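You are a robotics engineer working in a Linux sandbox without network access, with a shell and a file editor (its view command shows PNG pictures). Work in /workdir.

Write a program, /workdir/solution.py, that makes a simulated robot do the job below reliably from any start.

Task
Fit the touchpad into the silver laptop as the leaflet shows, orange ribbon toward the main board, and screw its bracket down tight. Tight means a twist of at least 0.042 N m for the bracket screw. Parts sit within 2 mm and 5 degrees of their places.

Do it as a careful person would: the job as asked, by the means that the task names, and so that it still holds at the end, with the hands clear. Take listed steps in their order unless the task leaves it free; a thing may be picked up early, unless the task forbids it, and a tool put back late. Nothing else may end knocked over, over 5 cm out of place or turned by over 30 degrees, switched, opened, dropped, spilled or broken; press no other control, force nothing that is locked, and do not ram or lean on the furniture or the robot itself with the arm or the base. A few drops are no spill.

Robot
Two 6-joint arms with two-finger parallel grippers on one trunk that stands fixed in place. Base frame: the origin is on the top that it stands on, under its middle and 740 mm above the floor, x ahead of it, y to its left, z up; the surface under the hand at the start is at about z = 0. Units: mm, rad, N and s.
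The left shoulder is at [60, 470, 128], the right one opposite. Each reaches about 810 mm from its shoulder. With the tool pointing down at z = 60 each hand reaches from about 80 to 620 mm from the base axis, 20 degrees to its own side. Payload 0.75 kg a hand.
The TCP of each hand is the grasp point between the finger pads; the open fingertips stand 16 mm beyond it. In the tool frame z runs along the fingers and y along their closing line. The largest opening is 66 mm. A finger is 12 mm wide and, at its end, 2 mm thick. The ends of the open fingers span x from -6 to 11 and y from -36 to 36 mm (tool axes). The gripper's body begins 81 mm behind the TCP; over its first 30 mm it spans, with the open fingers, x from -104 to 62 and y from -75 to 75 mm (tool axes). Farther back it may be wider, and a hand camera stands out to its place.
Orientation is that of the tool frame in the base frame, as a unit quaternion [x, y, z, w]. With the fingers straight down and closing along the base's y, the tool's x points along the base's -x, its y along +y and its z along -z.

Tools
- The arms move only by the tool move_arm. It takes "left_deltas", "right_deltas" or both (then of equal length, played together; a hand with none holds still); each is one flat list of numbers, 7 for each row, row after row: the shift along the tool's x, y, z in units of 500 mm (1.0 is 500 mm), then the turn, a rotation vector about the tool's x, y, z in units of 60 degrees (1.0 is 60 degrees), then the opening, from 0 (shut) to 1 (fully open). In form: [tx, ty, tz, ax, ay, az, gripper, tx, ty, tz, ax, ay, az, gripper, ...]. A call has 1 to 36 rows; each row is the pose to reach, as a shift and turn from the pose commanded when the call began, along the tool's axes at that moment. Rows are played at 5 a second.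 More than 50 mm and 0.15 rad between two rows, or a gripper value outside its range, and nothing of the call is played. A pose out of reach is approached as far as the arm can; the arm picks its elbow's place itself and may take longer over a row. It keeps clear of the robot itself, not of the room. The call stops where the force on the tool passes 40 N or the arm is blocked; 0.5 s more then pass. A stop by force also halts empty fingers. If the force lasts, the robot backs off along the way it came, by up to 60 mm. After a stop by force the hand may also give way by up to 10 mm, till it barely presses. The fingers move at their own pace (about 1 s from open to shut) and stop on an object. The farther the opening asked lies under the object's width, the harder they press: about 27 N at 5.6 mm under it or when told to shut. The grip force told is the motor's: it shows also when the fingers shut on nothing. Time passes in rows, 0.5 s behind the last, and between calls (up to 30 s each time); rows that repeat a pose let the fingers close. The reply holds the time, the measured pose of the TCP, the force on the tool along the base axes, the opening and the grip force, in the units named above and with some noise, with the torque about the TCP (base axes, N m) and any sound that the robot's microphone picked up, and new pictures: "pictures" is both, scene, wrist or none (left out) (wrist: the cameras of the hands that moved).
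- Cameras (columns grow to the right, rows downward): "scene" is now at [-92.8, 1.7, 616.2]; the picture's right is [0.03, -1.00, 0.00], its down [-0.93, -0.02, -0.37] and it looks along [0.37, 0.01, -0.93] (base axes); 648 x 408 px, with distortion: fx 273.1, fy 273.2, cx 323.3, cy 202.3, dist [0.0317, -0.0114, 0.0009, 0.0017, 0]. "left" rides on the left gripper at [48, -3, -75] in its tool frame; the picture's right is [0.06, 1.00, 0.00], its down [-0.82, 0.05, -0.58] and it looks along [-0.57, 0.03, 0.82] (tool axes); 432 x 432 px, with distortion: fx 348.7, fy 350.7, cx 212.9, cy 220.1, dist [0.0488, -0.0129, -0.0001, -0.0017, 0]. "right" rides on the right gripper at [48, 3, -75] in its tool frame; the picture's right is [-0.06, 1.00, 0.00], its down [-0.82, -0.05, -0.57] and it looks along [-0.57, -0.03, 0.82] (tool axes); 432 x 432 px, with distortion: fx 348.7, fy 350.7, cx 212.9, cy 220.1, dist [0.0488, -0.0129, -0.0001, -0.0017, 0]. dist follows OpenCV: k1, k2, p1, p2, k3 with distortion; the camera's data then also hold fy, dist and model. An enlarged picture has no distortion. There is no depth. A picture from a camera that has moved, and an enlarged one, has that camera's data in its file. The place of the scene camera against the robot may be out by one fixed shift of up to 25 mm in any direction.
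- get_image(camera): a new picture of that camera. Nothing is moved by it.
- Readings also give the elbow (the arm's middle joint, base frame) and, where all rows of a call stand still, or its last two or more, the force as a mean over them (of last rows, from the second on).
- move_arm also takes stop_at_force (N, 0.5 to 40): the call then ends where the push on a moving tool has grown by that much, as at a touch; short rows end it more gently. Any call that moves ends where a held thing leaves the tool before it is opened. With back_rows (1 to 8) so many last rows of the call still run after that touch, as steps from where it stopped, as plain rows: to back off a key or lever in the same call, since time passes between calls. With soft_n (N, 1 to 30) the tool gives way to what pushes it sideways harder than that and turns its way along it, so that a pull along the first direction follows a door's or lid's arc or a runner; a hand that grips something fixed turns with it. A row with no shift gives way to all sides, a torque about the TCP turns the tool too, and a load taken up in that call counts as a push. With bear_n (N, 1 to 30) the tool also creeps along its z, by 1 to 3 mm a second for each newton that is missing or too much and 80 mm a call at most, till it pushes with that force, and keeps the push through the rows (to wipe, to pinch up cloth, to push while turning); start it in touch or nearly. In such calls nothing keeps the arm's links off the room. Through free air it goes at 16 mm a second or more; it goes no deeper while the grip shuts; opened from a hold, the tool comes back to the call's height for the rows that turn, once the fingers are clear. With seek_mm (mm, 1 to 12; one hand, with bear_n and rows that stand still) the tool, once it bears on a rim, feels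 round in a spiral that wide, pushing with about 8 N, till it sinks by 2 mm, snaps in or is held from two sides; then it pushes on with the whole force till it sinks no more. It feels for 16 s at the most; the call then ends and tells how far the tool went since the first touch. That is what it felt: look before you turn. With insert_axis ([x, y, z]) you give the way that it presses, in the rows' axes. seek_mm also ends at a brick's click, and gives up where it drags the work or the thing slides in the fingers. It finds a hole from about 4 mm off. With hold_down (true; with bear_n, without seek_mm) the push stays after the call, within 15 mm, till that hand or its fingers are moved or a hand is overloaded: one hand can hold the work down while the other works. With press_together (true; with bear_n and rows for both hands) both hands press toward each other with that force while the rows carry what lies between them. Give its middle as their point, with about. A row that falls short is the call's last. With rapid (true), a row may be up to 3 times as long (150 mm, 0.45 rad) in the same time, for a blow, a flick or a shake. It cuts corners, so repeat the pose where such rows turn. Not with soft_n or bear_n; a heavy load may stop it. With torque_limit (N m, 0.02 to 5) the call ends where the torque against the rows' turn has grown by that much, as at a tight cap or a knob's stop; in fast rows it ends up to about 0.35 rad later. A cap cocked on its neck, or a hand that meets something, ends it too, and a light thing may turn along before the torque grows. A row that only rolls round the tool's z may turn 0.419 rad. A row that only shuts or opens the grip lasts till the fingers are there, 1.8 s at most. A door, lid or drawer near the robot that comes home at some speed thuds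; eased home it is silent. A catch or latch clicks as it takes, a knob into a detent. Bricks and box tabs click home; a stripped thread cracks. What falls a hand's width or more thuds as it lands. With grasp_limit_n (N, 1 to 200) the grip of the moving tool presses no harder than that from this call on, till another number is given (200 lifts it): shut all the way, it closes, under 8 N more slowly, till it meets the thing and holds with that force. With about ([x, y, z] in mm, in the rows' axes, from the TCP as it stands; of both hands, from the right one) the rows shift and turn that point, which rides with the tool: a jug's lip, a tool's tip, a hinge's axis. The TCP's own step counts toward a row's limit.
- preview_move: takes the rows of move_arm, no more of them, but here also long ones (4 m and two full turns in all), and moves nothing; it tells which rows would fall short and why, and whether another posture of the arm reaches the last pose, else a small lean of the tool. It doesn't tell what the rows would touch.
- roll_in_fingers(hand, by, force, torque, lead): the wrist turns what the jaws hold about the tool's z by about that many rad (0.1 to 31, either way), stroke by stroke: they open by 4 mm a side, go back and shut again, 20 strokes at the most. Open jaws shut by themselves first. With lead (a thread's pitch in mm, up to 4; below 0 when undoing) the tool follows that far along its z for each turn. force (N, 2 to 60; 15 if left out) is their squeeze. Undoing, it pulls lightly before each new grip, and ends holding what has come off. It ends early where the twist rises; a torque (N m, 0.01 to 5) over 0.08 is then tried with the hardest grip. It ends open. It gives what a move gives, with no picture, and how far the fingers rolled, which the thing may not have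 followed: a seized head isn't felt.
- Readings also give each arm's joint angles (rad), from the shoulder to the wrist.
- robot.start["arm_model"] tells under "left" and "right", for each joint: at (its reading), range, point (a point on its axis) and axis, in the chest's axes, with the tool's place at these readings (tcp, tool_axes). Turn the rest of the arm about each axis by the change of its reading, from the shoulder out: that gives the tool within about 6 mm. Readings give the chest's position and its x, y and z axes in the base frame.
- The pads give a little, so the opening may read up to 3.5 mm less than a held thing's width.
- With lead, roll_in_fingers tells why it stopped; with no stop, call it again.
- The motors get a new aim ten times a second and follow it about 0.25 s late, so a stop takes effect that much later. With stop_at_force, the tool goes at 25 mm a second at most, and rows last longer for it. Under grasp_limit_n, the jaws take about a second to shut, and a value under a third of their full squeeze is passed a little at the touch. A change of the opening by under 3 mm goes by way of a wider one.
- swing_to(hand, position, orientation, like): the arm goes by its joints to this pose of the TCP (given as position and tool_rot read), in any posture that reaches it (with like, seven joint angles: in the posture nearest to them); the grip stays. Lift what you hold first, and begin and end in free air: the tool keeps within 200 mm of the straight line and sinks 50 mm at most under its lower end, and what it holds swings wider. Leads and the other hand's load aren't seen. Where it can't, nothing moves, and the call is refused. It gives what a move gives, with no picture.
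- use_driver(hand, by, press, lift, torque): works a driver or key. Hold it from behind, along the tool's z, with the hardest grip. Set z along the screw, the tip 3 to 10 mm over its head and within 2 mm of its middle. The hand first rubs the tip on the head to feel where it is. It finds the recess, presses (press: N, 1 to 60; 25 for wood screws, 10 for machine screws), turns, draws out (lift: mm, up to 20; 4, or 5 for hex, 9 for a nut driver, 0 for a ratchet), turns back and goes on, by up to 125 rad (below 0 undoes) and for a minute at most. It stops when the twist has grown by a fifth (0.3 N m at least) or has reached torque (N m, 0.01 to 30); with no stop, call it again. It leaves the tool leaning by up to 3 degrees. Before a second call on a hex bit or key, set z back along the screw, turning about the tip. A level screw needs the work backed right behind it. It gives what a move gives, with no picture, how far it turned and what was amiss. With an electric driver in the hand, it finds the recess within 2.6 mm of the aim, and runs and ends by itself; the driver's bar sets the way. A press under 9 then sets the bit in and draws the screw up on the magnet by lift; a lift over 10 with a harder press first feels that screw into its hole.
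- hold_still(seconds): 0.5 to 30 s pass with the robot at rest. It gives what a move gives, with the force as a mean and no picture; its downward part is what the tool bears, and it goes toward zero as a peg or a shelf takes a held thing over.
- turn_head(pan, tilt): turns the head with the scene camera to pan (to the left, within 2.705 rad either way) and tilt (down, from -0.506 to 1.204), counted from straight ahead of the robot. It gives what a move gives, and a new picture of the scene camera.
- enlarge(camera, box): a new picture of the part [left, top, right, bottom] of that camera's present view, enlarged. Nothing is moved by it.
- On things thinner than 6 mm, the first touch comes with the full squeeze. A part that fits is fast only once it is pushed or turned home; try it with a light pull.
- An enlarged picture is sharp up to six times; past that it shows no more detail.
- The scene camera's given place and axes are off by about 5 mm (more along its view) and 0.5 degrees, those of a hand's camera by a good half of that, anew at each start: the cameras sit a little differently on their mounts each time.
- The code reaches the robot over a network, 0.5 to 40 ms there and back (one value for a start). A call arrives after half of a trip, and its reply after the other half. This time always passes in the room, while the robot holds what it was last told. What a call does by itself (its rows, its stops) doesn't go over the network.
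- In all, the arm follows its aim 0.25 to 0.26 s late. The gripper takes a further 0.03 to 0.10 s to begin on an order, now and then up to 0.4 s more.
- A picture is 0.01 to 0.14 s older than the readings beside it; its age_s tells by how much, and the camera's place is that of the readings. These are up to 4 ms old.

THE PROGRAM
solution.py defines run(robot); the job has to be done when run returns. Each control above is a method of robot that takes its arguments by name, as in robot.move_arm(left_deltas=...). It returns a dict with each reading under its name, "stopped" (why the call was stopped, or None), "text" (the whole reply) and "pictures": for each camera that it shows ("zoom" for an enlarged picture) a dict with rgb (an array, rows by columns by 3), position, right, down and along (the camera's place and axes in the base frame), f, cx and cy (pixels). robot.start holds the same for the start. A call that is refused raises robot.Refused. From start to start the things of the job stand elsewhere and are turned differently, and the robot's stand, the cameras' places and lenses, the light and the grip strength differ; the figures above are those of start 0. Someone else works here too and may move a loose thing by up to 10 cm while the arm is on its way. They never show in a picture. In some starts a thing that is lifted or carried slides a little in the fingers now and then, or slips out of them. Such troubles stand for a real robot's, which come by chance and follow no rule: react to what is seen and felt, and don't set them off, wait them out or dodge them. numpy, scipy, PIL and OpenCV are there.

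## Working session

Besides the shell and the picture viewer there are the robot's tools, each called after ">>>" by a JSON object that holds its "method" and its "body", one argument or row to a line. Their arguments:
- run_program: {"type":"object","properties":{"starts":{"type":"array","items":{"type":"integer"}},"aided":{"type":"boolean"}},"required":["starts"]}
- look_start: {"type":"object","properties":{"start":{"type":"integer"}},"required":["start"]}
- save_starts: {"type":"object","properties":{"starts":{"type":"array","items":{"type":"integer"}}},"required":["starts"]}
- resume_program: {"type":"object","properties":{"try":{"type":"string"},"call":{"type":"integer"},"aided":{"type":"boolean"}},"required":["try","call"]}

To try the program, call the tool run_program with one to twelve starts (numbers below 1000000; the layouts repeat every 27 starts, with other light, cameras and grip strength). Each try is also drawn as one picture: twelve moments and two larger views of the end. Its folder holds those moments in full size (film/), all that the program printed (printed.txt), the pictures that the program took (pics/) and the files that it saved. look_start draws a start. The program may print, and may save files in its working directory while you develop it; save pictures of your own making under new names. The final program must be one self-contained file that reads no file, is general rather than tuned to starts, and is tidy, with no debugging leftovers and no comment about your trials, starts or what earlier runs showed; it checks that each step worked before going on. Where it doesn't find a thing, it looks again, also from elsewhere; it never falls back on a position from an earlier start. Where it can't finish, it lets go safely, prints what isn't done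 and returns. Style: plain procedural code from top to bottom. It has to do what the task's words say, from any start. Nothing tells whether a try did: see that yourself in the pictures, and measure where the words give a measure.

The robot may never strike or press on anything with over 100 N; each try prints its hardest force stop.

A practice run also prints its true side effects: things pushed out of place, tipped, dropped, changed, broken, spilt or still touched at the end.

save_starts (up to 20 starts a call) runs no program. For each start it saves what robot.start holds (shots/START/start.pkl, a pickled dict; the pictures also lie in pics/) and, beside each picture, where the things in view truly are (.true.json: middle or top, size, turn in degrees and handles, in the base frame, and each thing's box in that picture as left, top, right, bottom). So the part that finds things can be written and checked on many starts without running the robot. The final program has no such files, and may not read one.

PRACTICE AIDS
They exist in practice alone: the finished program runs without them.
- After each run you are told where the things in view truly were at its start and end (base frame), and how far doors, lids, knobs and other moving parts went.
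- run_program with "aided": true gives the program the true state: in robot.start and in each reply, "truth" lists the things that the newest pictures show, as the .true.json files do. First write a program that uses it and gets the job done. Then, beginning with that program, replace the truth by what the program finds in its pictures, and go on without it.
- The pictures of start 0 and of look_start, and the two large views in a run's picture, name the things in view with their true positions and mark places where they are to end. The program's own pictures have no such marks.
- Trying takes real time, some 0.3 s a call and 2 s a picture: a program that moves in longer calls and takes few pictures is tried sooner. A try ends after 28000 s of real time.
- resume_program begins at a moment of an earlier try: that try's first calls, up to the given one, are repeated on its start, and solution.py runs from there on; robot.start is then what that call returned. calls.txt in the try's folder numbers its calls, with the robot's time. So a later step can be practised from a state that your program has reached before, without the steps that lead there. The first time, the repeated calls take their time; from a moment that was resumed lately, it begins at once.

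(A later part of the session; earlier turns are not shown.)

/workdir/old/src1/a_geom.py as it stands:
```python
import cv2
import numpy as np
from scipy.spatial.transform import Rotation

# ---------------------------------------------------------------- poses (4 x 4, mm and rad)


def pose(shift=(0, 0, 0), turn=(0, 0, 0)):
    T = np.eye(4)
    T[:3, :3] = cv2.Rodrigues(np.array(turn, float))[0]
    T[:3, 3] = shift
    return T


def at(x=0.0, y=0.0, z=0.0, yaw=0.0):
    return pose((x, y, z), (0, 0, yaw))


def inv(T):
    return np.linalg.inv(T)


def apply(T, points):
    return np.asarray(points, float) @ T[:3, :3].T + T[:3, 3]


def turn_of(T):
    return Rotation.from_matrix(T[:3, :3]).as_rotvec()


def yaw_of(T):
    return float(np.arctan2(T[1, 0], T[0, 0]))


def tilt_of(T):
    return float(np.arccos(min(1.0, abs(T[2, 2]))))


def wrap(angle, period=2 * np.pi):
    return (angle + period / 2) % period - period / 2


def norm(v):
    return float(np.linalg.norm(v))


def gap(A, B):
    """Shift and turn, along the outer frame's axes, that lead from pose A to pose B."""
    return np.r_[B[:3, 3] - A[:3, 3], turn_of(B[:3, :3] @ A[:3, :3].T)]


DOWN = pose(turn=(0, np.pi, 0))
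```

```bash
cd /workdir; ls; wc -l src/*.py; cat build.sh rs.sh d.sh s.sh v.sh; cat tools/ed.py
```

```text
__pycache__
build.sh
d.sh
exp
old
pics
rs.sh
runs
s.sh
shots
solution.py
src
start0
tools
v.sh
   85 src/a_geom.py
  217 src/b_vision.py
   37 src/c_kin.py
  267 src/d_motion.py
  112 src/e_shapes.py
  116 src/f_look.py
   37 src/g_find.py
   94 src/h_travel.py
   59 src/i_parts.py
  105 src/j_screws.py
  113 src/k_driver.py
   26 src/kin.py
   61 src/w_run.py
   46 src/x0.py
   36 src/x_dbg.py
    5 src/x_exp.py
 1416 total
#!/bin/bash
# build.sh [extra.py]: debugging build
cd /workdir; cat src/[a-w]_*.py src/x_dbg.py src/x_exp.py $1 > solution.py; python3 tools/undef.py solution.py
#!/bin/bash
# rs.sh RUN CALL exp.py : debug build that resumes
cd /workdir; python3 tools/resume.py $1 $2 > /tmp/res.py; cat $3 >> /tmp/res.py; ./build.sh /tmp/res.py
#!/bin/bash
# d.sh RUN FROMCALL WIDTH [TOCALL]
awk -v n=${2:-0} -v m=${4:-99999} '{x=substr($1,2)+0} x>=n && x<=m' /workdir/runs/$1/dbg.txt | grep -v '   after\| tile ' | sed "s/\.0\b//g; s/  */ /g; s/\[ /[/g; s/ \]/]/g; s/\b0\././g" | cut -c1-${3:-200}
#!/bin/bash
# s.sh RUN 'step name' NLINES WIDTH
cd /workdir; n=$(grep -m1 "STEP $2" runs/$1/dbg.txt | sed 's/\[//; s/ .*//'); ./d.sh $1 ${n:-99999} ${4:-150} | head -${3:-60}
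#!/bin/bash
# v.sh RUN SLICE COLS
cd /workdir; python3 - <<F
from tools.vz import *
S=shots('$1'); S=${2:-S}; show(S,${3:-4},${4:-1},gamma=.7)
F
def sub(f,*pairs):
    f='/workdir/src/'+f if not f.startswith('/') else f
    s=open(f).read()
    for a,b in zip(pairs[::2],pairs[1::2]):
        assert s.count(a)==1,(s.count(a),a)
        s=s.replace(a,b)
    open(f,'w').write(s)
def redef(f,name,text):
    import re
    f='/workdir/src/'+f; s=open(f).read(); a=s.index('def '+name+'(')
    m=re.search(r'\n(?=[^\s)])',s[a:]); b=a+m.end() if m else len(s)
    open(f,'w').write(s[:a]+(text.strip('\n')+'\n\n\n' if text else '')+s[b:])
```

```bash
cd /workdir; cat src/a_geom.py src/b_vision.py src/c_kin.py
```

```text
import cv2
import numpy as np
from scipy.spatial.transform import Rotation


class Trouble(Exception):
    """A step did not work; the text tells what was seen or felt."""


def need(condition, trouble):
    if not condition:
        raise Trouble(trouble)


# ---------------------------------------------------------------- poses (4 x 4, mm and rad)


def pose(shift=(0, 0, 0), turn=(0, 0, 0)):
    T = np.eye(4)
    T[:3, :3] = cv2.Rodrigues(np.array(turn, float))[0]
    T[:3, 3] = shift
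    return T


def at(x=0.0, y=0.0, z=0.0, yaw=0.0):
    return pose((x, y, z), (0, 0, yaw))


def inv(T):
    return np.linalg.inv(T)


def apply(T, points):
    return np.asarray(points, float) @ T[:3, :3].T + T[:3, 3]


def turn_of(T):
    return Rotation.from_matrix(T[:3, :3]).as_rotvec()


def yaw_of(T):
    return float(np.arctan2(T[1, 0], T[0, 0]))


def tilt_of(T):
    return float(np.arccos(min(1.0, abs(T[2, 2]))))


def wrap(angle, period=2 * np.pi):
    return (angle + period / 2) % period - period / 2


def norm(v):
    return float(np.linalg.norm(v))


def gap(A, B):
    """Shift and turn, along the outer frame's axes, that lead from pose A to pose B."""
    return np.r_[B[:3, 3] - A[:3, 3], turn_of(B[:3, :3] @ A[:3, :3].T)]


def over(T, x=0.0, y=0.0, z=0.0, yaw=0.0, lean=0.0):
    """The pose of a hand that points down at a place given in the frame T."""
    return T @ at(x, y, z, yaw) @ pose(turn=(0, np.pi + lean, 0))


def level(T, z):
    return at(T[0, 3], T[1, 3], z, yaw_of(T))


def raised(T, height):
    return at(z=max(0, height - T[2, 3])) @ T


def along_sight(T, view, z):
    """The pose at height z that looks, from the view, to be at the same place as T."""
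    ray = T[:3, 3] - view["pose"][:3, 3]
    return pose(ray * (z - T[2, 3]) / ray[2]) @ T


def apart(A, B):
    """The distance between two poses as seen from above."""
    return norm((B - A)[:2, 3])


# ---------------------------------------------------------------- finding outlines in pictures
#
# An outline is an array with one row for each edge point: its place (3), the edge's direction (3), the way out
# of the shape (3), the colour mix that is greater inside than outside (3) and the height of the wall below it.

LIGHT = np.array([1, 1, 1]) / 3
WARM = np.array([1.0, 0, -1.0])
BRASS = np.array([0.5, 0, -1.0])
GREEN = np.array([-1.0, 2.0, -1.0])
ANY = np.zeros(3)


def line(a, b, colour, wall=0.0, step=1.5):
    """An edge from a to b, with the inside on its left."""
    a, b = np.array(a, float), np.array(b, float)
    count = max(1, round(norm(b - a) / step))
    along = (b - a) / norm(b - a)
    places = a + np.outer((np.arange(count) + 0.5) / count, b - a)
    return np.c_[places, np.tile(np.r_[along, along[1], -along[0], 0, colour, wall], (count, 1))]


def rectangle(x0, x1, y0, y1, z, colour, wall=0.0, cut=0.7, step=1.5):
    sides = [((x0 + cut, y0), (x1 - cut, y0)), ((x1, y0 + cut), (x1, y1 - cut)),
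             ((x1 - cut, y1), (x0 + cut, y1)), ((x0, y1 - cut), (x0, y0 + cut))]
    return np.vstack([line((*a, z), (*b, z), colour, wall, step) for a, b in sides])


def circle(x, y, z, radius, colour, wall=0.0, count=24, hole=False):
    a = np.arange(count) * 2 * np.pi / count
    out = np.c_[np.cos(a), np.sin(a), 0 * a]
    along = np.c_[-np.sin(a), np.cos(a), 0 * a]
    sign = -1 if hole else 1
    return np.c_[out * radius + (x, y, z), sign * along, sign * out, np.tile(np.r_[colour, wall], (count, 1))]


def silhouette(corners, eye, colour, step=1.0):
    """The outline that a convex body shows to an eye."""
    middle = corners.mean(0)
    rays = (corners - eye) @ np.linalg.svd([middle - eye])[2].T
    hull = corners[cv2.convexHull((rays[:, 1:] / rays[:, :1]).astype(np.float32), returnPoints=False)[:, 0]]
    outline = np.vstack([line(a, b, colour, step=step) for a, b in zip(hull, np.roll(hull, 1, 0))])
    outline[:, 6:9] = outline[:, :3] - middle
    return outline


def unhidden(outline, eye, profile):
    """The part of an outline that a round body on the z axis, given as (height, radius) pairs, leaves in sight."""
    rays = outline[:, :3] + np.linspace(0, 1, 100)[:, None, None] * (eye - outline[:, :3])
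    radius = np.interp(rays[..., 2], *np.transpose(profile), left=0, right=0)
    return outline[(np.hypot(rays[..., 0], rays[..., 1]) > radius).all(0)]


def moved(outline, T):
    turned = [outline[:, k:k + 3] @ T[:3, :3].T for k in (3, 6)]
    return np.hstack([apply(T, outline[:, :3]), *turned, outline[:, 9:]])


def project(view, points):
    """Pixels and depths of points that are given in the frame in which the view has its pose."""
    local = apply(inv(view["pose"]), points)
    depth = np.maximum(local[..., 2], 1.0)
    return local[..., :2] / depth[..., None] * view["f"] + (view["cx"], view["cy"]), depth


def on_plane(view, pixel, z):
    ray = view["pose"][:3, :3] @ ((pixel[0] - view["cx"]) / view["f"], (pixel[1] - view["cy"]) / view["f"], 1)
    return view["pose"][:3, 3] + ray * (z - view["pose"][2, 3]) / ray[2]


def sample(image, pixels, border=cv2.BORDER_REPLICATE):
    grid = np.clip(pixels, -1e4, 1e4).astype(np.float32)
    if grid.ndim == 2:
        return cv2.remap(image, grid[None], None, cv2.INTER_LINEAR, borderMode=border)[0]
    return cv2.remap(image, grid, None, cv2.INTER_LINEAR, borderMode=border)


def make_view(picture, camera):
    rgb = cv2.GaussianBlur(np.asarray(picture["rgb"], np.float32), (0, 0), 0.8)
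    clear = np.zeros(rgb.shape[:2], np.uint8)
    clear[3:-3, 3:-3] = 255
    return dict(rgb=rgb, clear=clear, pose=camera, f=picture["f"], cx=picture["cx"], cy=picture["cy"])


def hide(view, corners, margin=2):
    """Marks what lies behind a convex body as not seen."""
    hull = cv2.convexHull(np.clip(project(view, corners)[0], -3e4, 3e4).round().astype(np.int32))
    cv2.fillPoly(view["clear"], [hull], 0)
    cv2.polylines(view["clear"], [hull], True, 0, 2 * int(margin) + 1)


def is_clear(view, pixels):
    return sample(view["clear"], pixels, cv2.BORDER_CONSTANT) == 255


def outward(along, out):
    normals = along[:, ::-1] * (1, -1) / (np.linalg.norm(along, axis=1)[:, None] + 1e-9)
    return normals * np.where((normals * out).sum(1) < 0, -1, 1)[:, None]


def lay_out(view, outline, T):
    """Where an outline at pose T shows: points, pixels, outward normals, doubt (pixels) and what is in sight.

    Where the wall under an edge faces the camera, the edge may show anywhere on that wall."""
    points = outline[:, :3].copy()
    pixels = project(view, apply(T, points))[0]
    along = project(view, apply(T, points + 0.05 * outline[:, 3:6]))[0] - pixels
    out = project(view, apply(T, points + 0.05 * outline[:, 6:9]))[0] - pixels
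    normals = outward(along, out)
    foot = project(view, apply(T, points - np.outer(outline[:, 12], (0, 0, 1))))[0]
    doubt = np.maximum(((foot - pixels) * normals).sum(1), 0) / 2
    points[:, 2] -= (doubt > 0) * outline[:, 12] / 2
    pixels = project(view, apply(T, points))[0]
    return points, pixels, normals, doubt, is_clear(view, pixels)


def find_edges(view, pixels, normals, colours, reach, least=0.03):
    """Looks along each normal for the step in colour; gives its distance in pixels, nan where there is none."""
    steps = np.arange(-np.ceil(reach) - 1.5, np.ceil(reach) + 1.6, 0.5)
    spots = pixels[:, None] + normals[:, None] * steps[:, None]
    side = normals[:, None, ::-1] * (1, -1)
    rgb = sum(sample(view["rgb"], spots + k * side) for k in (-1, 0, 1)) / 3
    fall = (rgb[:, :-4] - rgb[:, 4:]) / 2
    fall = np.where(colours.any(1)[:, None], (fall * colours[:, None]).sum(2), np.sqrt((fall ** 2).mean(2)))
    steps = steps[2:-2]
    contrast = fall / (rgb.mean(2)[:, 2:-2] + 20) * is_clear(view, spots[:, 2:-2])
    peak = (fall[:, 1:-1] >= fall[:, :-2]) & (fall[:, 1:-1] > fall[:, 2:]) & (contrast[:, 1:-1] > least)
    merit = peak * np.sqrt(np.abs(contrast[:, 1:-1])) * np.exp(-0.7 * (steps[1:-1] / reach) ** 2)
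    rows, best = np.arange(len(pixels)), merit.argmax(1) + 1
    a, b, c = fall[rows, best - 1], fall[rows, best], fall[rows, best + 1]
    found = steps[best] + 0.25 * (a - c) / np.minimum(a - 2 * b + c, -1e-6)
    return np.where(merit.max(1) > 0, found, np.nan)


def fit(sights, T, slack, reach=3.0, prior=None):
    """Moves a thing from pose T onto its edges in the sights (view, outline), looking up to reach (mm) away.

    slack tells how far the pose may lie from the prior, along and about its own axes (mm, rad). Gives the
    pose, the share of the points in sight that met an edge, and the pose's information matrix."""
    prior = T if prior is None else prior
    stiffness = np.diag(1 / np.square(slack))
    share, information = 0.0, stiffness
    for shrink in (1, 0.7, 0.4, 0.2, 0.1, 0):
        matches, in_sight = [], 0
        for view, outline in sights:
            points, pixels, normals, doubt, seen = lay_out(view, outline, T)
            if seen.sum() < 3:
                continue
            scale = view["f"] / np.median(project(view, apply(T, points[seen]))[1])
            span = max(2.5, 0.15 * scale, reach * shrink * scale)
            seen &= doubt < span
            if not seen.any():
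                continue
            in_sight += seen.sum()
            offset = find_edges(view, pixels[seen], normals[seen], outline[seen, 9:12], span)
            use = np.flatnonzero(seen)[np.isfinite(offset)]
            target = (pixels[use] * normals[use]).sum(1) + offset[np.isfinite(offset)]
            noise = np.hypot(max(0.35, 0.04 * scale, reach * shrink * scale / 4), doubt[use])
            matches.append((view, points[use], normals[use], target, noise))
        if sum(len(match[1]) for match in matches) < 8:
            return T, 0.0, stiffness
        for _ in range(4):
            slopes, misses = [], []
            for view, points, normals, target, noise in matches:
                M = inv(view["pose"]) @ T
                local = apply(M, points)
                flat = local[:, :2] / local[:, 2:]
                pull = np.c_[normals, -(normals * flat).sum(1)] * view["f"] / local[:, 2:] @ M[:3, :3]
                slopes.append(np.c_[pull, np.cross(points, pull)] / noise[:, None])
                misses.append((target - ((flat * view["f"] + (view["cx"], view["cy"])) * normals).sum(1)) / noise)
            slopes, misses = np.vstack(slopes), np.concatenate(misses)
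            weighted = slopes.T / (1 + (misses / 2.5) ** 2) ** 2
            information = weighted @ slopes / 4 + stiffness
            home = gap(np.eye(4), inv(T) @ prior)
            step = np.linalg.solve(information, weighted @ misses / 4 + stiffness @ home)
            T = T @ pose(step[:3], step[3:])
        share = (np.abs(misses) < 2.5).sum() / max(in_sight, 20)
    return T, float(share), information


def doubled(x, y):
    """Directions at twice their angle, so that opposite ones agree."""
    return np.stack([x * x - y * y, 2 * x * y], -1)


def search(view, outline, T, radius, yaws, cell=1.0):
    """The pose in the plane of T, within radius and at one of the yaws, where the outline matches best; its score."""
    size = int(np.hypot(*outline[:, :2].T).max() / cell * 1.15) + 3
    half = size + int(radius / cell)
    x, y = np.meshgrid(*[np.arange(-half, half + 1) * cell] * 2)
    pixels, depth = project(view, apply(T, np.dstack([x, y, 0 * x])))
    soft = cv2.GaussianBlur(view["rgb"], (0, 0), max(0.3, 0.4 * cell * view["f"] / max(depth[half, half], 50)))
    flat = cv2.GaussianBlur(np.log(sample(soft, pixels) + 20), (0, 0), 1.5)
    clear = cv2.erode(is_clear(view, pixels).astype(np.uint8), np.ones((3, 3), np.uint8))
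    dy, dx = np.gradient(flat, axis=(0, 1))
    fields = []
    for colour in np.unique(outline[:, 9:12], axis=0):
        slope = np.dstack([dx @ colour, dy @ colour]) if colour.any() else doubled(dx, dy).mean(2)
        slope *= (clear / (np.linalg.norm(slope, axis=2) + (0.04 if colour.any() else 0.04 ** 2)))[..., None]
        fields.append((colour.any(), (outline[:, 9:12] == colour).all(1), slope.astype(np.float32)))
    eye = apply(inv(T), view["pose"][:3, 3])
    best = (-np.inf, T)
    for yaw in yaws:
        rays = apply(at(yaw=yaw), [outline[:, :3] + 0.05 * way for way in (0, outline[:, 3:6], outline[:, 6:9])]) - eye
        points, along, out = (eye - rays * eye[2] / rays[..., 2:])[..., :2]
        out = outward(along - points, out - points)
        cells = np.clip((points / cell).round().astype(int) + size, 0, 2 * size)
        score = 0
        for signed, chosen, slope in fields:
            stamp = np.zeros((2 * size + 1, 2 * size + 1, 2), np.float32)
            np.add.at(stamp, (cells[chosen, 1], cells[chosen, 0]), (-out if signed else doubled(*out.T))[chosen])
            score = score + cv2.matchTemplate(slope, stamp, cv2.TM_CCORR) / len(outline)
        _, top, _, (column, row) = cv2.minMaxLoc(score)
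        if top > best[0]:
            best = (top, T @ at((column + size - half) * cell, (row + size - half) * cell, 0, yaw))
    return best[1], best[0]


# ---------------------------------------------------------------- the arms' kinematics

JOINTS = [0, 1, 3, 4, 5, 6]


def read_chain(start, hand):
    model = start["arm_model"][hand]
    chest = np.array(start["chest position"]).round()
    axes = np.array(model["axis"], float)[JOINTS]
    tool = pose(model["tcp"] + chest, turn_of(np.array(model["tool_axes"]).T))
    return dict(at=np.array(model["at"])[JOINTS], points=np.array(model["point"])[JOINTS] + chest,
                axes=axes / np.linalg.norm(axes, axis=1)[:, None], tool=tool, range=np.array(model["range"])[JOINTS])


def forward(chain, angles):
    """The tool's pose at these joint angles, and its Jacobian."""
    T, axes, points = np.eye(4), [], []
    for axis, point, change in zip(chain["axes"], chain["points"], angles - chain["at"]):
        axes.append(T[:3, :3] @ axis)
        points.append(apply(T, point))
        joint = pose(turn=axis * change)
        joint[:3, 3] = point - joint[:3, :3] @ point
        T = T @ joint
    T = T @ chain["tool"]
    return T, np.vstack([np.cross(axes, T[:3, 3] - points).T, np.transpose(axes)])


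def backward(chain, T, angles):
    for _ in range(40):
        now, jacobian = forward(chain, angles)
        step = np.linalg.lstsq(jacobian, gap(now, T), rcond=None)[0]
        angles = angles + step * min(1, 0.3 / (np.abs(step).max() + 1e-12))
        if np.abs(step).max() < 1e-5:
            break
    return angles
```

```bash
cd /workdir; cat src/d_motion.py src/f_look.py
```

```text
# ---------------------------------------------------------------- moving an arm
#
# An arm is a dict. Its "angles" are the joint readings, and the true angles differ from them by "offset" and by
# a sag that grows with reach. Friction makes each joint stop short of its aim: "lag" holds the middle and the
# half width of that dead band, learnt from every move, so that the aim can be set just beyond the goal.

OPEN = 66.0
FINGERTIP = 15.0
ROLL_LIMIT = 3.0
JOINT_STIFFNESS = 1.1e6


def read_pose(reply, hand):
    return pose(reply[hand + "_position"], Rotation.from_quat(reply[hand + "_tool_rot"]).as_rotvec())


def camera_pose(picture):
    return pose(picture["position"], turn_of(np.c_[picture["right"], picture["down"], picture["along"]]))


def make_arm(robot, hand):
    start = robot.start
    arm = dict(robot=robot, hand=hand, chain=read_chain(start, hand), aim=read_pose(start, hand), opening=OPEN,
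               holds=None, lens=start["pictures"][hand], trim=np.zeros(6), drag=0.0, offset=np.zeros(11),
               offset_spread=np.diag(np.square([0.02, 0.015, 0.015, 0.05, 0.03, 0.06, 0.01, 0.005, 20, 20, 3])),
               lag=np.array([[0, 2.5], [-5, 11], [0, 7], [8, 3], [0, 3], [0, 3]]) / 1000,
               lag_spread=np.tile(np.diag([0.005, 0.003]) ** 2, (6, 1, 1)))
    arm["read_mount"] = inv(arm["aim"]) @ camera_pose(arm["lens"])
    arm["mount"] = at(z=-FINGERTIP) @ arm["read_mount"]
    take_readings(arm, start)
    return arm


def take_readings(arm, reply):
    hand = arm["hand"]
    angles = np.array(reply[hand + "_joint angles"])[JOINTS]
    T, jacobian = forward(arm["chain"], angles)
    weight = 1 / np.repeat([0.06, 0.0012], 3)
    rows = np.vstack([jacobian * weight[:, None], np.eye(6) / 0.0006])
    wanted = np.r_[gap(T, read_pose(reply, hand)) * weight, np.zeros(6)]
    arm.update(angles=angles + np.linalg.lstsq(rows, wanted, rcond=None)[0], reply=reply,
               width=reply[hand + "_gripper_width"], force=np.array(reply[hand + "_wrist_force"]))


def offset_basis(arm, angles):
    """How the true joint angles depend on the six joint offsets and the two sags."""
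    levers = -forward(arm["chain"], angles)[1][2] / 450
    return np.c_[np.eye(6), np.diag(levers)[:, 1:3]]


def tip_at(arm, angles):
    """The true pose of the point between the fingertips, on the tool's axis."""
    true = angles + offset_basis(arm, angles) @ arm["offset"][:8]
    return pose(arm["offset"][8:]) @ forward(arm["chain"], true)[0] @ at(z=FINGERTIP)


def tip(arm):
    return tip_at(arm, arm["angles"])


def jacobian_at(arm, point):
    """How a point that rides with the hand shifts and turns with each joint."""
    tool, jacobian = forward(arm["chain"], arm["angles"] + arm["offset"][:6])
    jacobian[:3] += np.cross(jacobian[3:].T, point - arm["offset"][8:] - tool[:3, 3]).T
    return jacobian


def angles_for(arm, T, near):
    tool = pose(-arm["offset"][8:]) @ T @ at(z=-FINGERTIP)
    true = backward(arm["chain"], tool, near + arm["offset"][:6])
    angles = true - offset_basis(arm, true - arm["offset"][:6]) @ arm["offset"][:8]
    angles[5] = np.clip(wrap(angles[5]), -ROLL_LIMIT, ROLL_LIMIT)
    return angles


def bearing(arm, T):
    """The direction from the shoulder to a pose: the yaw that the hand has there when its wrist is not rolled."""
    x, y = T[:2, 3] - arm["chain"]["points"][0, :2]
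    return float(np.arctan2(y, x))


def lose_aim(arm):
    """After a call that moved the aim by itself, takes the aim to be where the arm rests."""
    lag = 0 if "now the measured one" in arm["reply"]["text"] else arm["lag"][:, 0]
    arm["aim"] = forward(arm["chain"], arm["angles"] + lag)[0]
    arm["lag_spread"][:, 0, 0] += 0.008 ** 2


def learn_lag(arm, before, wanted):
    lag = backward(arm["chain"], arm["aim"], arm["angles"]) - arm["angles"]
    moved = arm["angles"] - before
    drift = 0.0004 + 0.01 * min(norm(moved[:5]), 0.6)
    for j, spread in enumerate(arm["lag_spread"]):
        spread += np.diag([drift, drift / 2]) ** 2
        sliding = abs(moved[j]) > 0.002
        row = np.array([1, np.sign(moved[j] if sliding else wanted[j] - before[j])])
        surprise = lag[j] - row @ arm["lag"][j]
        if sliding or surprise * row[1] > 0:
            gain = spread @ row / (row @ spread @ row + 0.003 ** 2)
            arm["lag"][j] += gain * surprise
            spread -= np.outer(gain, row @ spread)
    arm["lag"][:, 1] = np.clip(arm["lag"][:, 1], 0.001, [0.005, 0.02, 0.016, 0.005, 0.007, 0.005])


def rows_for(arm, aims):
    """A row for each aim (a pose of the tool as the motors read it)."""
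    rows, turn = [], np.zeros(3)
    for aim in aims:
        step = inv(arm["aim"]) @ aim
        short = turn_of(step)
        long = short - 2 * np.pi * short / (norm(short) + 1e-9)
        turn = long if norm(short) > 0.3 and norm(long - turn) < norm(short - turn) else short
        rows += [*(step[:3, 3] / 500), *(turn / (np.pi / 3)), np.clip(arm["opening"] / OPEN, 0, 1)]
    return {arm["hand"] + "_deltas": [float(v) for v in rows]}


def send(arm, aims, **options):
    """Plays the aims. Tells whether all were played in full."""
    reply = arm["robot"].move_arm(**rows_for(arm, aims), **options)
    take_readings(arm, reply)
    whole = not reply["stopped"] and "out of reach" not in reply["text"]
    arm["aim"] = aims[-1]
    if not whole:
        dbg('STOP', notes(reply), tip(arm)[:3, 3], arm['force'])  # DBG
        lose_aim(arm)
    thing = arm["holds"]
    if thing and ("left the tool" in reply["text"] or arm["width"] < thing["width"] / 2):
        thing.update(pose=level(tip(arm) @ thing["held"], 10), dropped=True)
        arm["holds"] = None
        raise Trouble(f"the {thing['name']} slipped out of the fingers")
    return whole


def reaches(arm, poses):
    """Tells whether the fingertips can go through the poses, with some room toward the arm's own shoulder."""
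    aims, angles = [], arm["angles"]
    for T in poses:
        inward = np.r_[arm["chain"]["points"][0, :2] - T[:2, 3], 0]
        for room in (0, 6):
            angles = angles_for(arm, pose(room * inward / norm(inward)) @ T, angles)
            aims.append(forward(arm["chain"], angles)[0])
    return "would fall short" not in arm["robot"].preview_move(**rows_for(arm, aims))["text"]


def follow(arm, path, learn=True, **options):
    """Takes the joints through a list of angles, each aim set beyond its goal by the joint's lag."""
    before = arm["angles"]
    steps = np.diff([before, *path], axis=0)
    beyond = arm["lag"][:, 0] + arm["lag"][:, 1] * np.clip(steps * len(path) / 0.0008, -1, 1)
    whole = send(arm, [forward(arm["chain"], angles)[0] for angles in path + beyond], **options)
    if learn and whole:
        learn_lag(arm, before, path[-1])
    return whole


def line_of_poses(arm, start, goal, speed):
    """A pose for each row of a straight move at up to speed (mm/s). The wrist rolls the way that it has room."""
    roll = angles_for(arm, goal, arm["angles"])[5] - angles_for(arm, start, arm["angles"])[5]
    way = gap(start, goal @ at(yaw=-roll))
    turn = max(norm(way[3:] + roll * T[:3, 2]) for T in (start, goal))
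    count = int(np.ceil(1.5 * max(norm(way[:3]) / (speed * 0.2), turn / 0.12, 0.1)))
    parts = np.arange(1, count + 1) / count
    return [pose(start[:3, 3] + part * way[:3], turn_of(pose(turn=part * way[3:]) @ start)) @ at(yaw=part * roll)
            for part in parts ** 2 * (3 - 2 * parts)]


def move(arm, goal, speed=150.0, **options):
    """Takes the fingertips to a pose along a straight line. Tells whether nothing stopped them."""
    path = [arm["angles"]]
    for T in line_of_poses(arm, tip(arm), goal, speed):
        path.append(angles_for(arm, T, path[-1]))
    return all(follow(arm, piece, **options) for piece in np.array_split(path[1:], (len(path) + 34) // 36))


def settle(arm, goal, across=0.3, height=0.4, turn=0.012, point=(0, 0, 0), tries=25):
    """Nudges the arm until a point that rides with the fingertips rests at its goal. Tells whether it does."""
    for _ in range(tries):
        now = tip(arm)
        miss = gap(now @ pose(point), goal @ pose(point))
        if norm(miss[:2]) < across and abs(miss[2]) < height and np.abs(miss[3:]).max() < turn:
            return True
        jacobian = jacobian_at(arm, apply(now, point))
        step = np.linalg.solve(jacobian, miss)
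        step[3:] *= np.abs(step[3:]) > 0.6 * turn
        step[:3] = np.linalg.solve(jacobian[:3, :3], miss[:3] - jacobian[:3, 3:] @ step[3:])
        if not follow(arm, [arm["angles"] + step * min(1, 0.04 / norm(step))]):
            break
    return False


def tap(arm, place, end, push, gain):
    """Lifts an end (a pose in the hand) and sets it down on a place, aiming push below it.

    The same long way down each time leaves the joints with the same lag, so a trim can take up that share (gain)
    of the miss. Gives how far from the place the end came to rest, and the load on it (N)."""
    goal = place @ inv(end)
    path = [angles_for(arm, raised(tip(arm), goal[2, 3] + z), arm["angles"]) for z in (4, 7)]
    path += [angles_for(arm, at(z=z) @ goal, path[0]) + arm["trim"] for z in (9, *np.linspace(10, -push, 9))]
    follow(arm, path, learn=False)
    miss, load = gap(place, tip(arm) @ end)[:3], max(0, arm["force"][2] - arm["drag"])
    jacobian = jacobian_at(arm, place[:3, 3])
    give = load * jacobian[2] @ jacobian[2] / JOINT_STIFFNESS
    arm["trim"] -= gain * inv(jacobian)[:, 2] * (miss[2] + push - give)
    arm["trim"][3:5] -= gain * np.linalg.solve(jacobian[:2, 3:5], np.clip(miss[:2], -4, 4))
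    dbg('tap', push, miss, load, arm['force'][2], tilt_of(tip(arm)) * 57.3)  # DBG
    return miss, load


def feel(arm, place, end):
    """Taps lower and lower, until the end has twice borne on a flat place. Gives the height at which it does."""
    arm.update(trim=np.zeros(6), drag=np.inf)
    tap(arm, place, end, -4.5, 1.0)
    arm["drag"], push, touches = arm["force"][2], 0.5, []
    for _ in range(12):
        miss, load = tap(arm, place, end, push, 0.4)
        push = 1.5 - miss[2]
        if load > 1.5:
            touches.append(place[2, 3] + miss[2])
            if len(touches) > 1 and abs(touches[-1] - min(touches[:-1])) < 0.25:
                return touches[-1]
    raise Trouble("the hand felt nothing firm under it")


def sink(arm, mouth, end, least, play):
    """Taps until the end of the held thing sinks by least, within play of a hole's axis. Tells whether it did."""
    for k in range(20):
        aside = at(yaw=2.4 * k)[:3, 0] * 0.25 * np.sqrt(max(0, k - 3))
        trim = arm["trim"].copy()
        miss = tap(arm, pose(aside) @ mouth, end, least + 0.9, 0.4)[0] + aside
        if norm(miss[:2]) < play and miss[2] < -least:
            arm["trim"] = trim
            return True
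    return False


def grip(arm, opening):
    arm["opening"] = opening
    send(arm, [arm["aim"]] * 2)


def hold(arm, thing):
    thing["held"] = inv(tip(arm)) @ thing["pose"]
    thing["held"][1, 3] = 0
    arm["holds"] = thing


def grab(arm, thing):
    grip(arm, 0)
    dbg('grab', thing['name'], arm['width'], gap(np.eye(4), inv(tip(arm)) @ over(thing["pose"])) * DEG)  # DBG
    if abs(arm["width"] - thing["width"]) > 1 + thing["width"] / 15:
        grip(arm, thing["width"] + 10)
        raise Trouble(f"the fingers did not get hold of the {thing['name']}")
    hold(arm, thing)


def release(arm):
    thing, arm["holds"] = arm["holds"], None
    thing["pose"] = tip(arm) @ thing["held"]
    grip(arm, thing["width"] + 9)


def roll(arm, angle, step=0.41, push=0.0, **options):
    """Aims push farther along the tool and rolls the wrist to an angle, by step in each row."""
    turn = np.clip(angle - arm["angles"][5], -34 * step, 34 * step)
    send(arm, [arm["aim"] @ at(z=push, yaw=yaw) for yaw in np.linspace(0, turn, int(abs(turn) / step) + 2)], **options)


# ---------------------------------------------------------------- looking with a hand's camera

FREE = [30, 30, 30, 0.15, 0.15, 0.3]
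LEVEL = [30, 30, 0.3, 0.004, 0.004, 0.3]
LYING = [30, 30, 5, 0.003, 0.003, 0.3]
UPRIGHT = [30, 30, 5, 0.015, 0.015, 0.001]
FROM_AFAR = [60, 60, 40, 0.01, 0.01, 0.3]


def zoom_box(lens, camera, points, margin=6.0):
    """The part of a camera's picture that holds the points, with the picture's proportions."""
    size = np.array(lens["rgb"].shape[1::-1], float)
    if points is None:
        return [0, 0, int(size[0]), int(size[1])]
    pixels = project(dict(lens, pose=camera), points)[0]
    low, high = np.clip(pixels.min(0) - margin, 0, size), np.clip(pixels.max(0) + margin, 0, size)
    span = size * np.clip(((high - low) / size).max(), 1 / 6, 1)
    corner = np.clip((low + high - span) / 2, 0, size - span)
    return [int(round(v)) for v in (*corner, *(corner + span))]


def eye(arm):
    return tip(arm) @ arm["mount"]


def look(arm, points=None, fingers=False):
    """A view from the hand, enlarged round the points. The fingers are masked out unless they are asked for."""
    reply = arm["robot"].enlarge(camera=arm["hand"], box=zoom_box(arm["lens"], eye(arm), points))
    picture = reply["pictures"]["zoom"]
    arm["angles"] = backward(arm["chain"], camera_pose(picture) @ inv(arm["read_mount"]), arm["angles"])
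    view = make_view(picture, eye(arm))
    for side in () if fingers else (-1, 1):
        hide(view, apply(tip(arm), finger_body(arm["width"], side)), 1 + view["f"] / 250)
    return view


def find_fingers(arm):
    """Corrects the camera's place on the hand from where it sees the fingertips. Tells whether it saw them."""
    view, outline, here = look(arm, fingers=True), finger_outline(arm["width"]), tip(arm)
    T, score = max((search(view, outline, here @ at(z=z), 9, [0], 0.3) for z in range(-8, 9, 2)),
                   key=lambda found: found[1])
    T, share, _ = fit([(view, outline)], T, [3, 3, 3, 0.005, 0.005, 0.005], 1.5, here)
    dbg('fingers', score, share, gap(np.eye(4), inv(here) @ T) * DEG); shot('fingers', view, [(outline, T)])  # DBG
    if share > 0.8:
        arm["mount"] = inv(T) @ view["pose"]
    return share > 0.8


def correct(arm, seen, known, information, loose):
    """Corrects the arm's offsets so that a thing that was seen at one pose lies at its known one.

    Of a loose thing only the height is known, and that it lies level. Gives the change of the hand's pose."""
    before = tip(arm)
    slope = np.c_[jacobian_at(arm, seen[:3, 3]) @ offset_basis(arm, arm["angles"]), np.eye(6)[:, :3]]
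    axes = np.kron(np.eye(2), seen[:3, :3])
    noise = axes @ inv(information) @ axes.T + np.diag(np.square([0.2, 0.2, 0.2, 0.002, 0.002, 0.002]))
    noise += loose * np.diag([1e6, 1e6, 0.1, 0, 0, 10])
    spread = arm["offset_spread"] + np.diag(np.square([0.0005] * 8 + [0.1] * 3))
    gain = spread @ slope.T @ inv(slope @ spread @ slope.T + noise)
    arm["offset"] = arm["offset"] + gain @ gap(seen, known)
    arm["offset_spread"] = spread - gain @ slope @ spread
    return tip(arm) @ inv(before)


def outline_in(view, thing, T):
    """A thing's outline; that of a round thing depends on where it is seen from."""
    outline = thing["outline"]
    return outline(apply(inv(T), view["pose"][:3, 3])) if callable(outline) else outline


def yaws_within(turn, step):
    return np.linspace(-turn, turn, 2 * round(turn / step) + 1)


def locate(thing, view, radius=0.0, turn=0.0, slack=None, heights=(0,)):
    """Finds a thing in a view, within a radius and turn of its pose. Keeps the new pose and tells if it is there."""
    T, score = thing["pose"], 1.0
    if radius:
        yaws, cell = yaws_within(min(turn, thing["turn"]), 0.07), thing["cell"] * np.interp(radius, (8, 60), (1, 2))
        T, score = max((search(view, outline_in(view, thing, T), at(z=z) @ T, radius, yaws, cell) for z in heights),
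                       key=lambda found: found[1])
    prior = T
    for reach in (5, 2):
        sights = [(view, outline_in(view, thing, T))]
        T, share, information = fit(sights, T, slack or thing["slack"], reach * thing["cell"], prior)
    dbg('locate', thing['name'], score, share, gap(thing['pose'], T) * DEG, '@', T[:3, 3]); shot(thing['name'], view, [(sights[0][1], T)])  # DBG
    if share < 0.6 or (radius > 10 and score < 0.12):
        return False
    thing.update(pose=T, information=information)
    return True


def locate_in_hand(arm, view, radius=0.0, slack=None):
    """Measures anew how the held thing lies in the fingers. Tells whether it was seen."""
    thing = arm["holds"]
    thing["pose"] = tip(arm) @ thing["held"]
    seen = locate(thing, view, slack=slack) or (radius and locate(thing, view, radius, slack=slack))
    thing["held"] = inv(tip(arm)) @ thing["pose"]
    return seen


def sight(arm, thing, view, radius=4.0, turn=0.0, loose=True):
    """Locates a thing that lies level at a known height, and corrects the arm's offsets by it."""
    known = thing["pose"]
    if not locate(thing, view, radius, turn, FREE):
        return False
    for _ in range(1 if loose else 2):
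        seen = thing["pose"]
        change = correct(arm, seen, level(seen, thing["z"]) if loose else known, thing["information"], loose)
        view["pose"], thing["pose"] = change @ view["pose"], change @ seen
    T = fit([(view, thing["outline"])], thing["pose"], LEVEL, 1, level(thing["pose"], thing["z"]))[0]
    dbg('   after', gap(thing['pose'], T) * DEG, arm['offset'][:8] * 57.3, arm['offset'][8:])  # DBG
    thing["pose"] = level(T, thing["z"]) if loose else known
    return True
```

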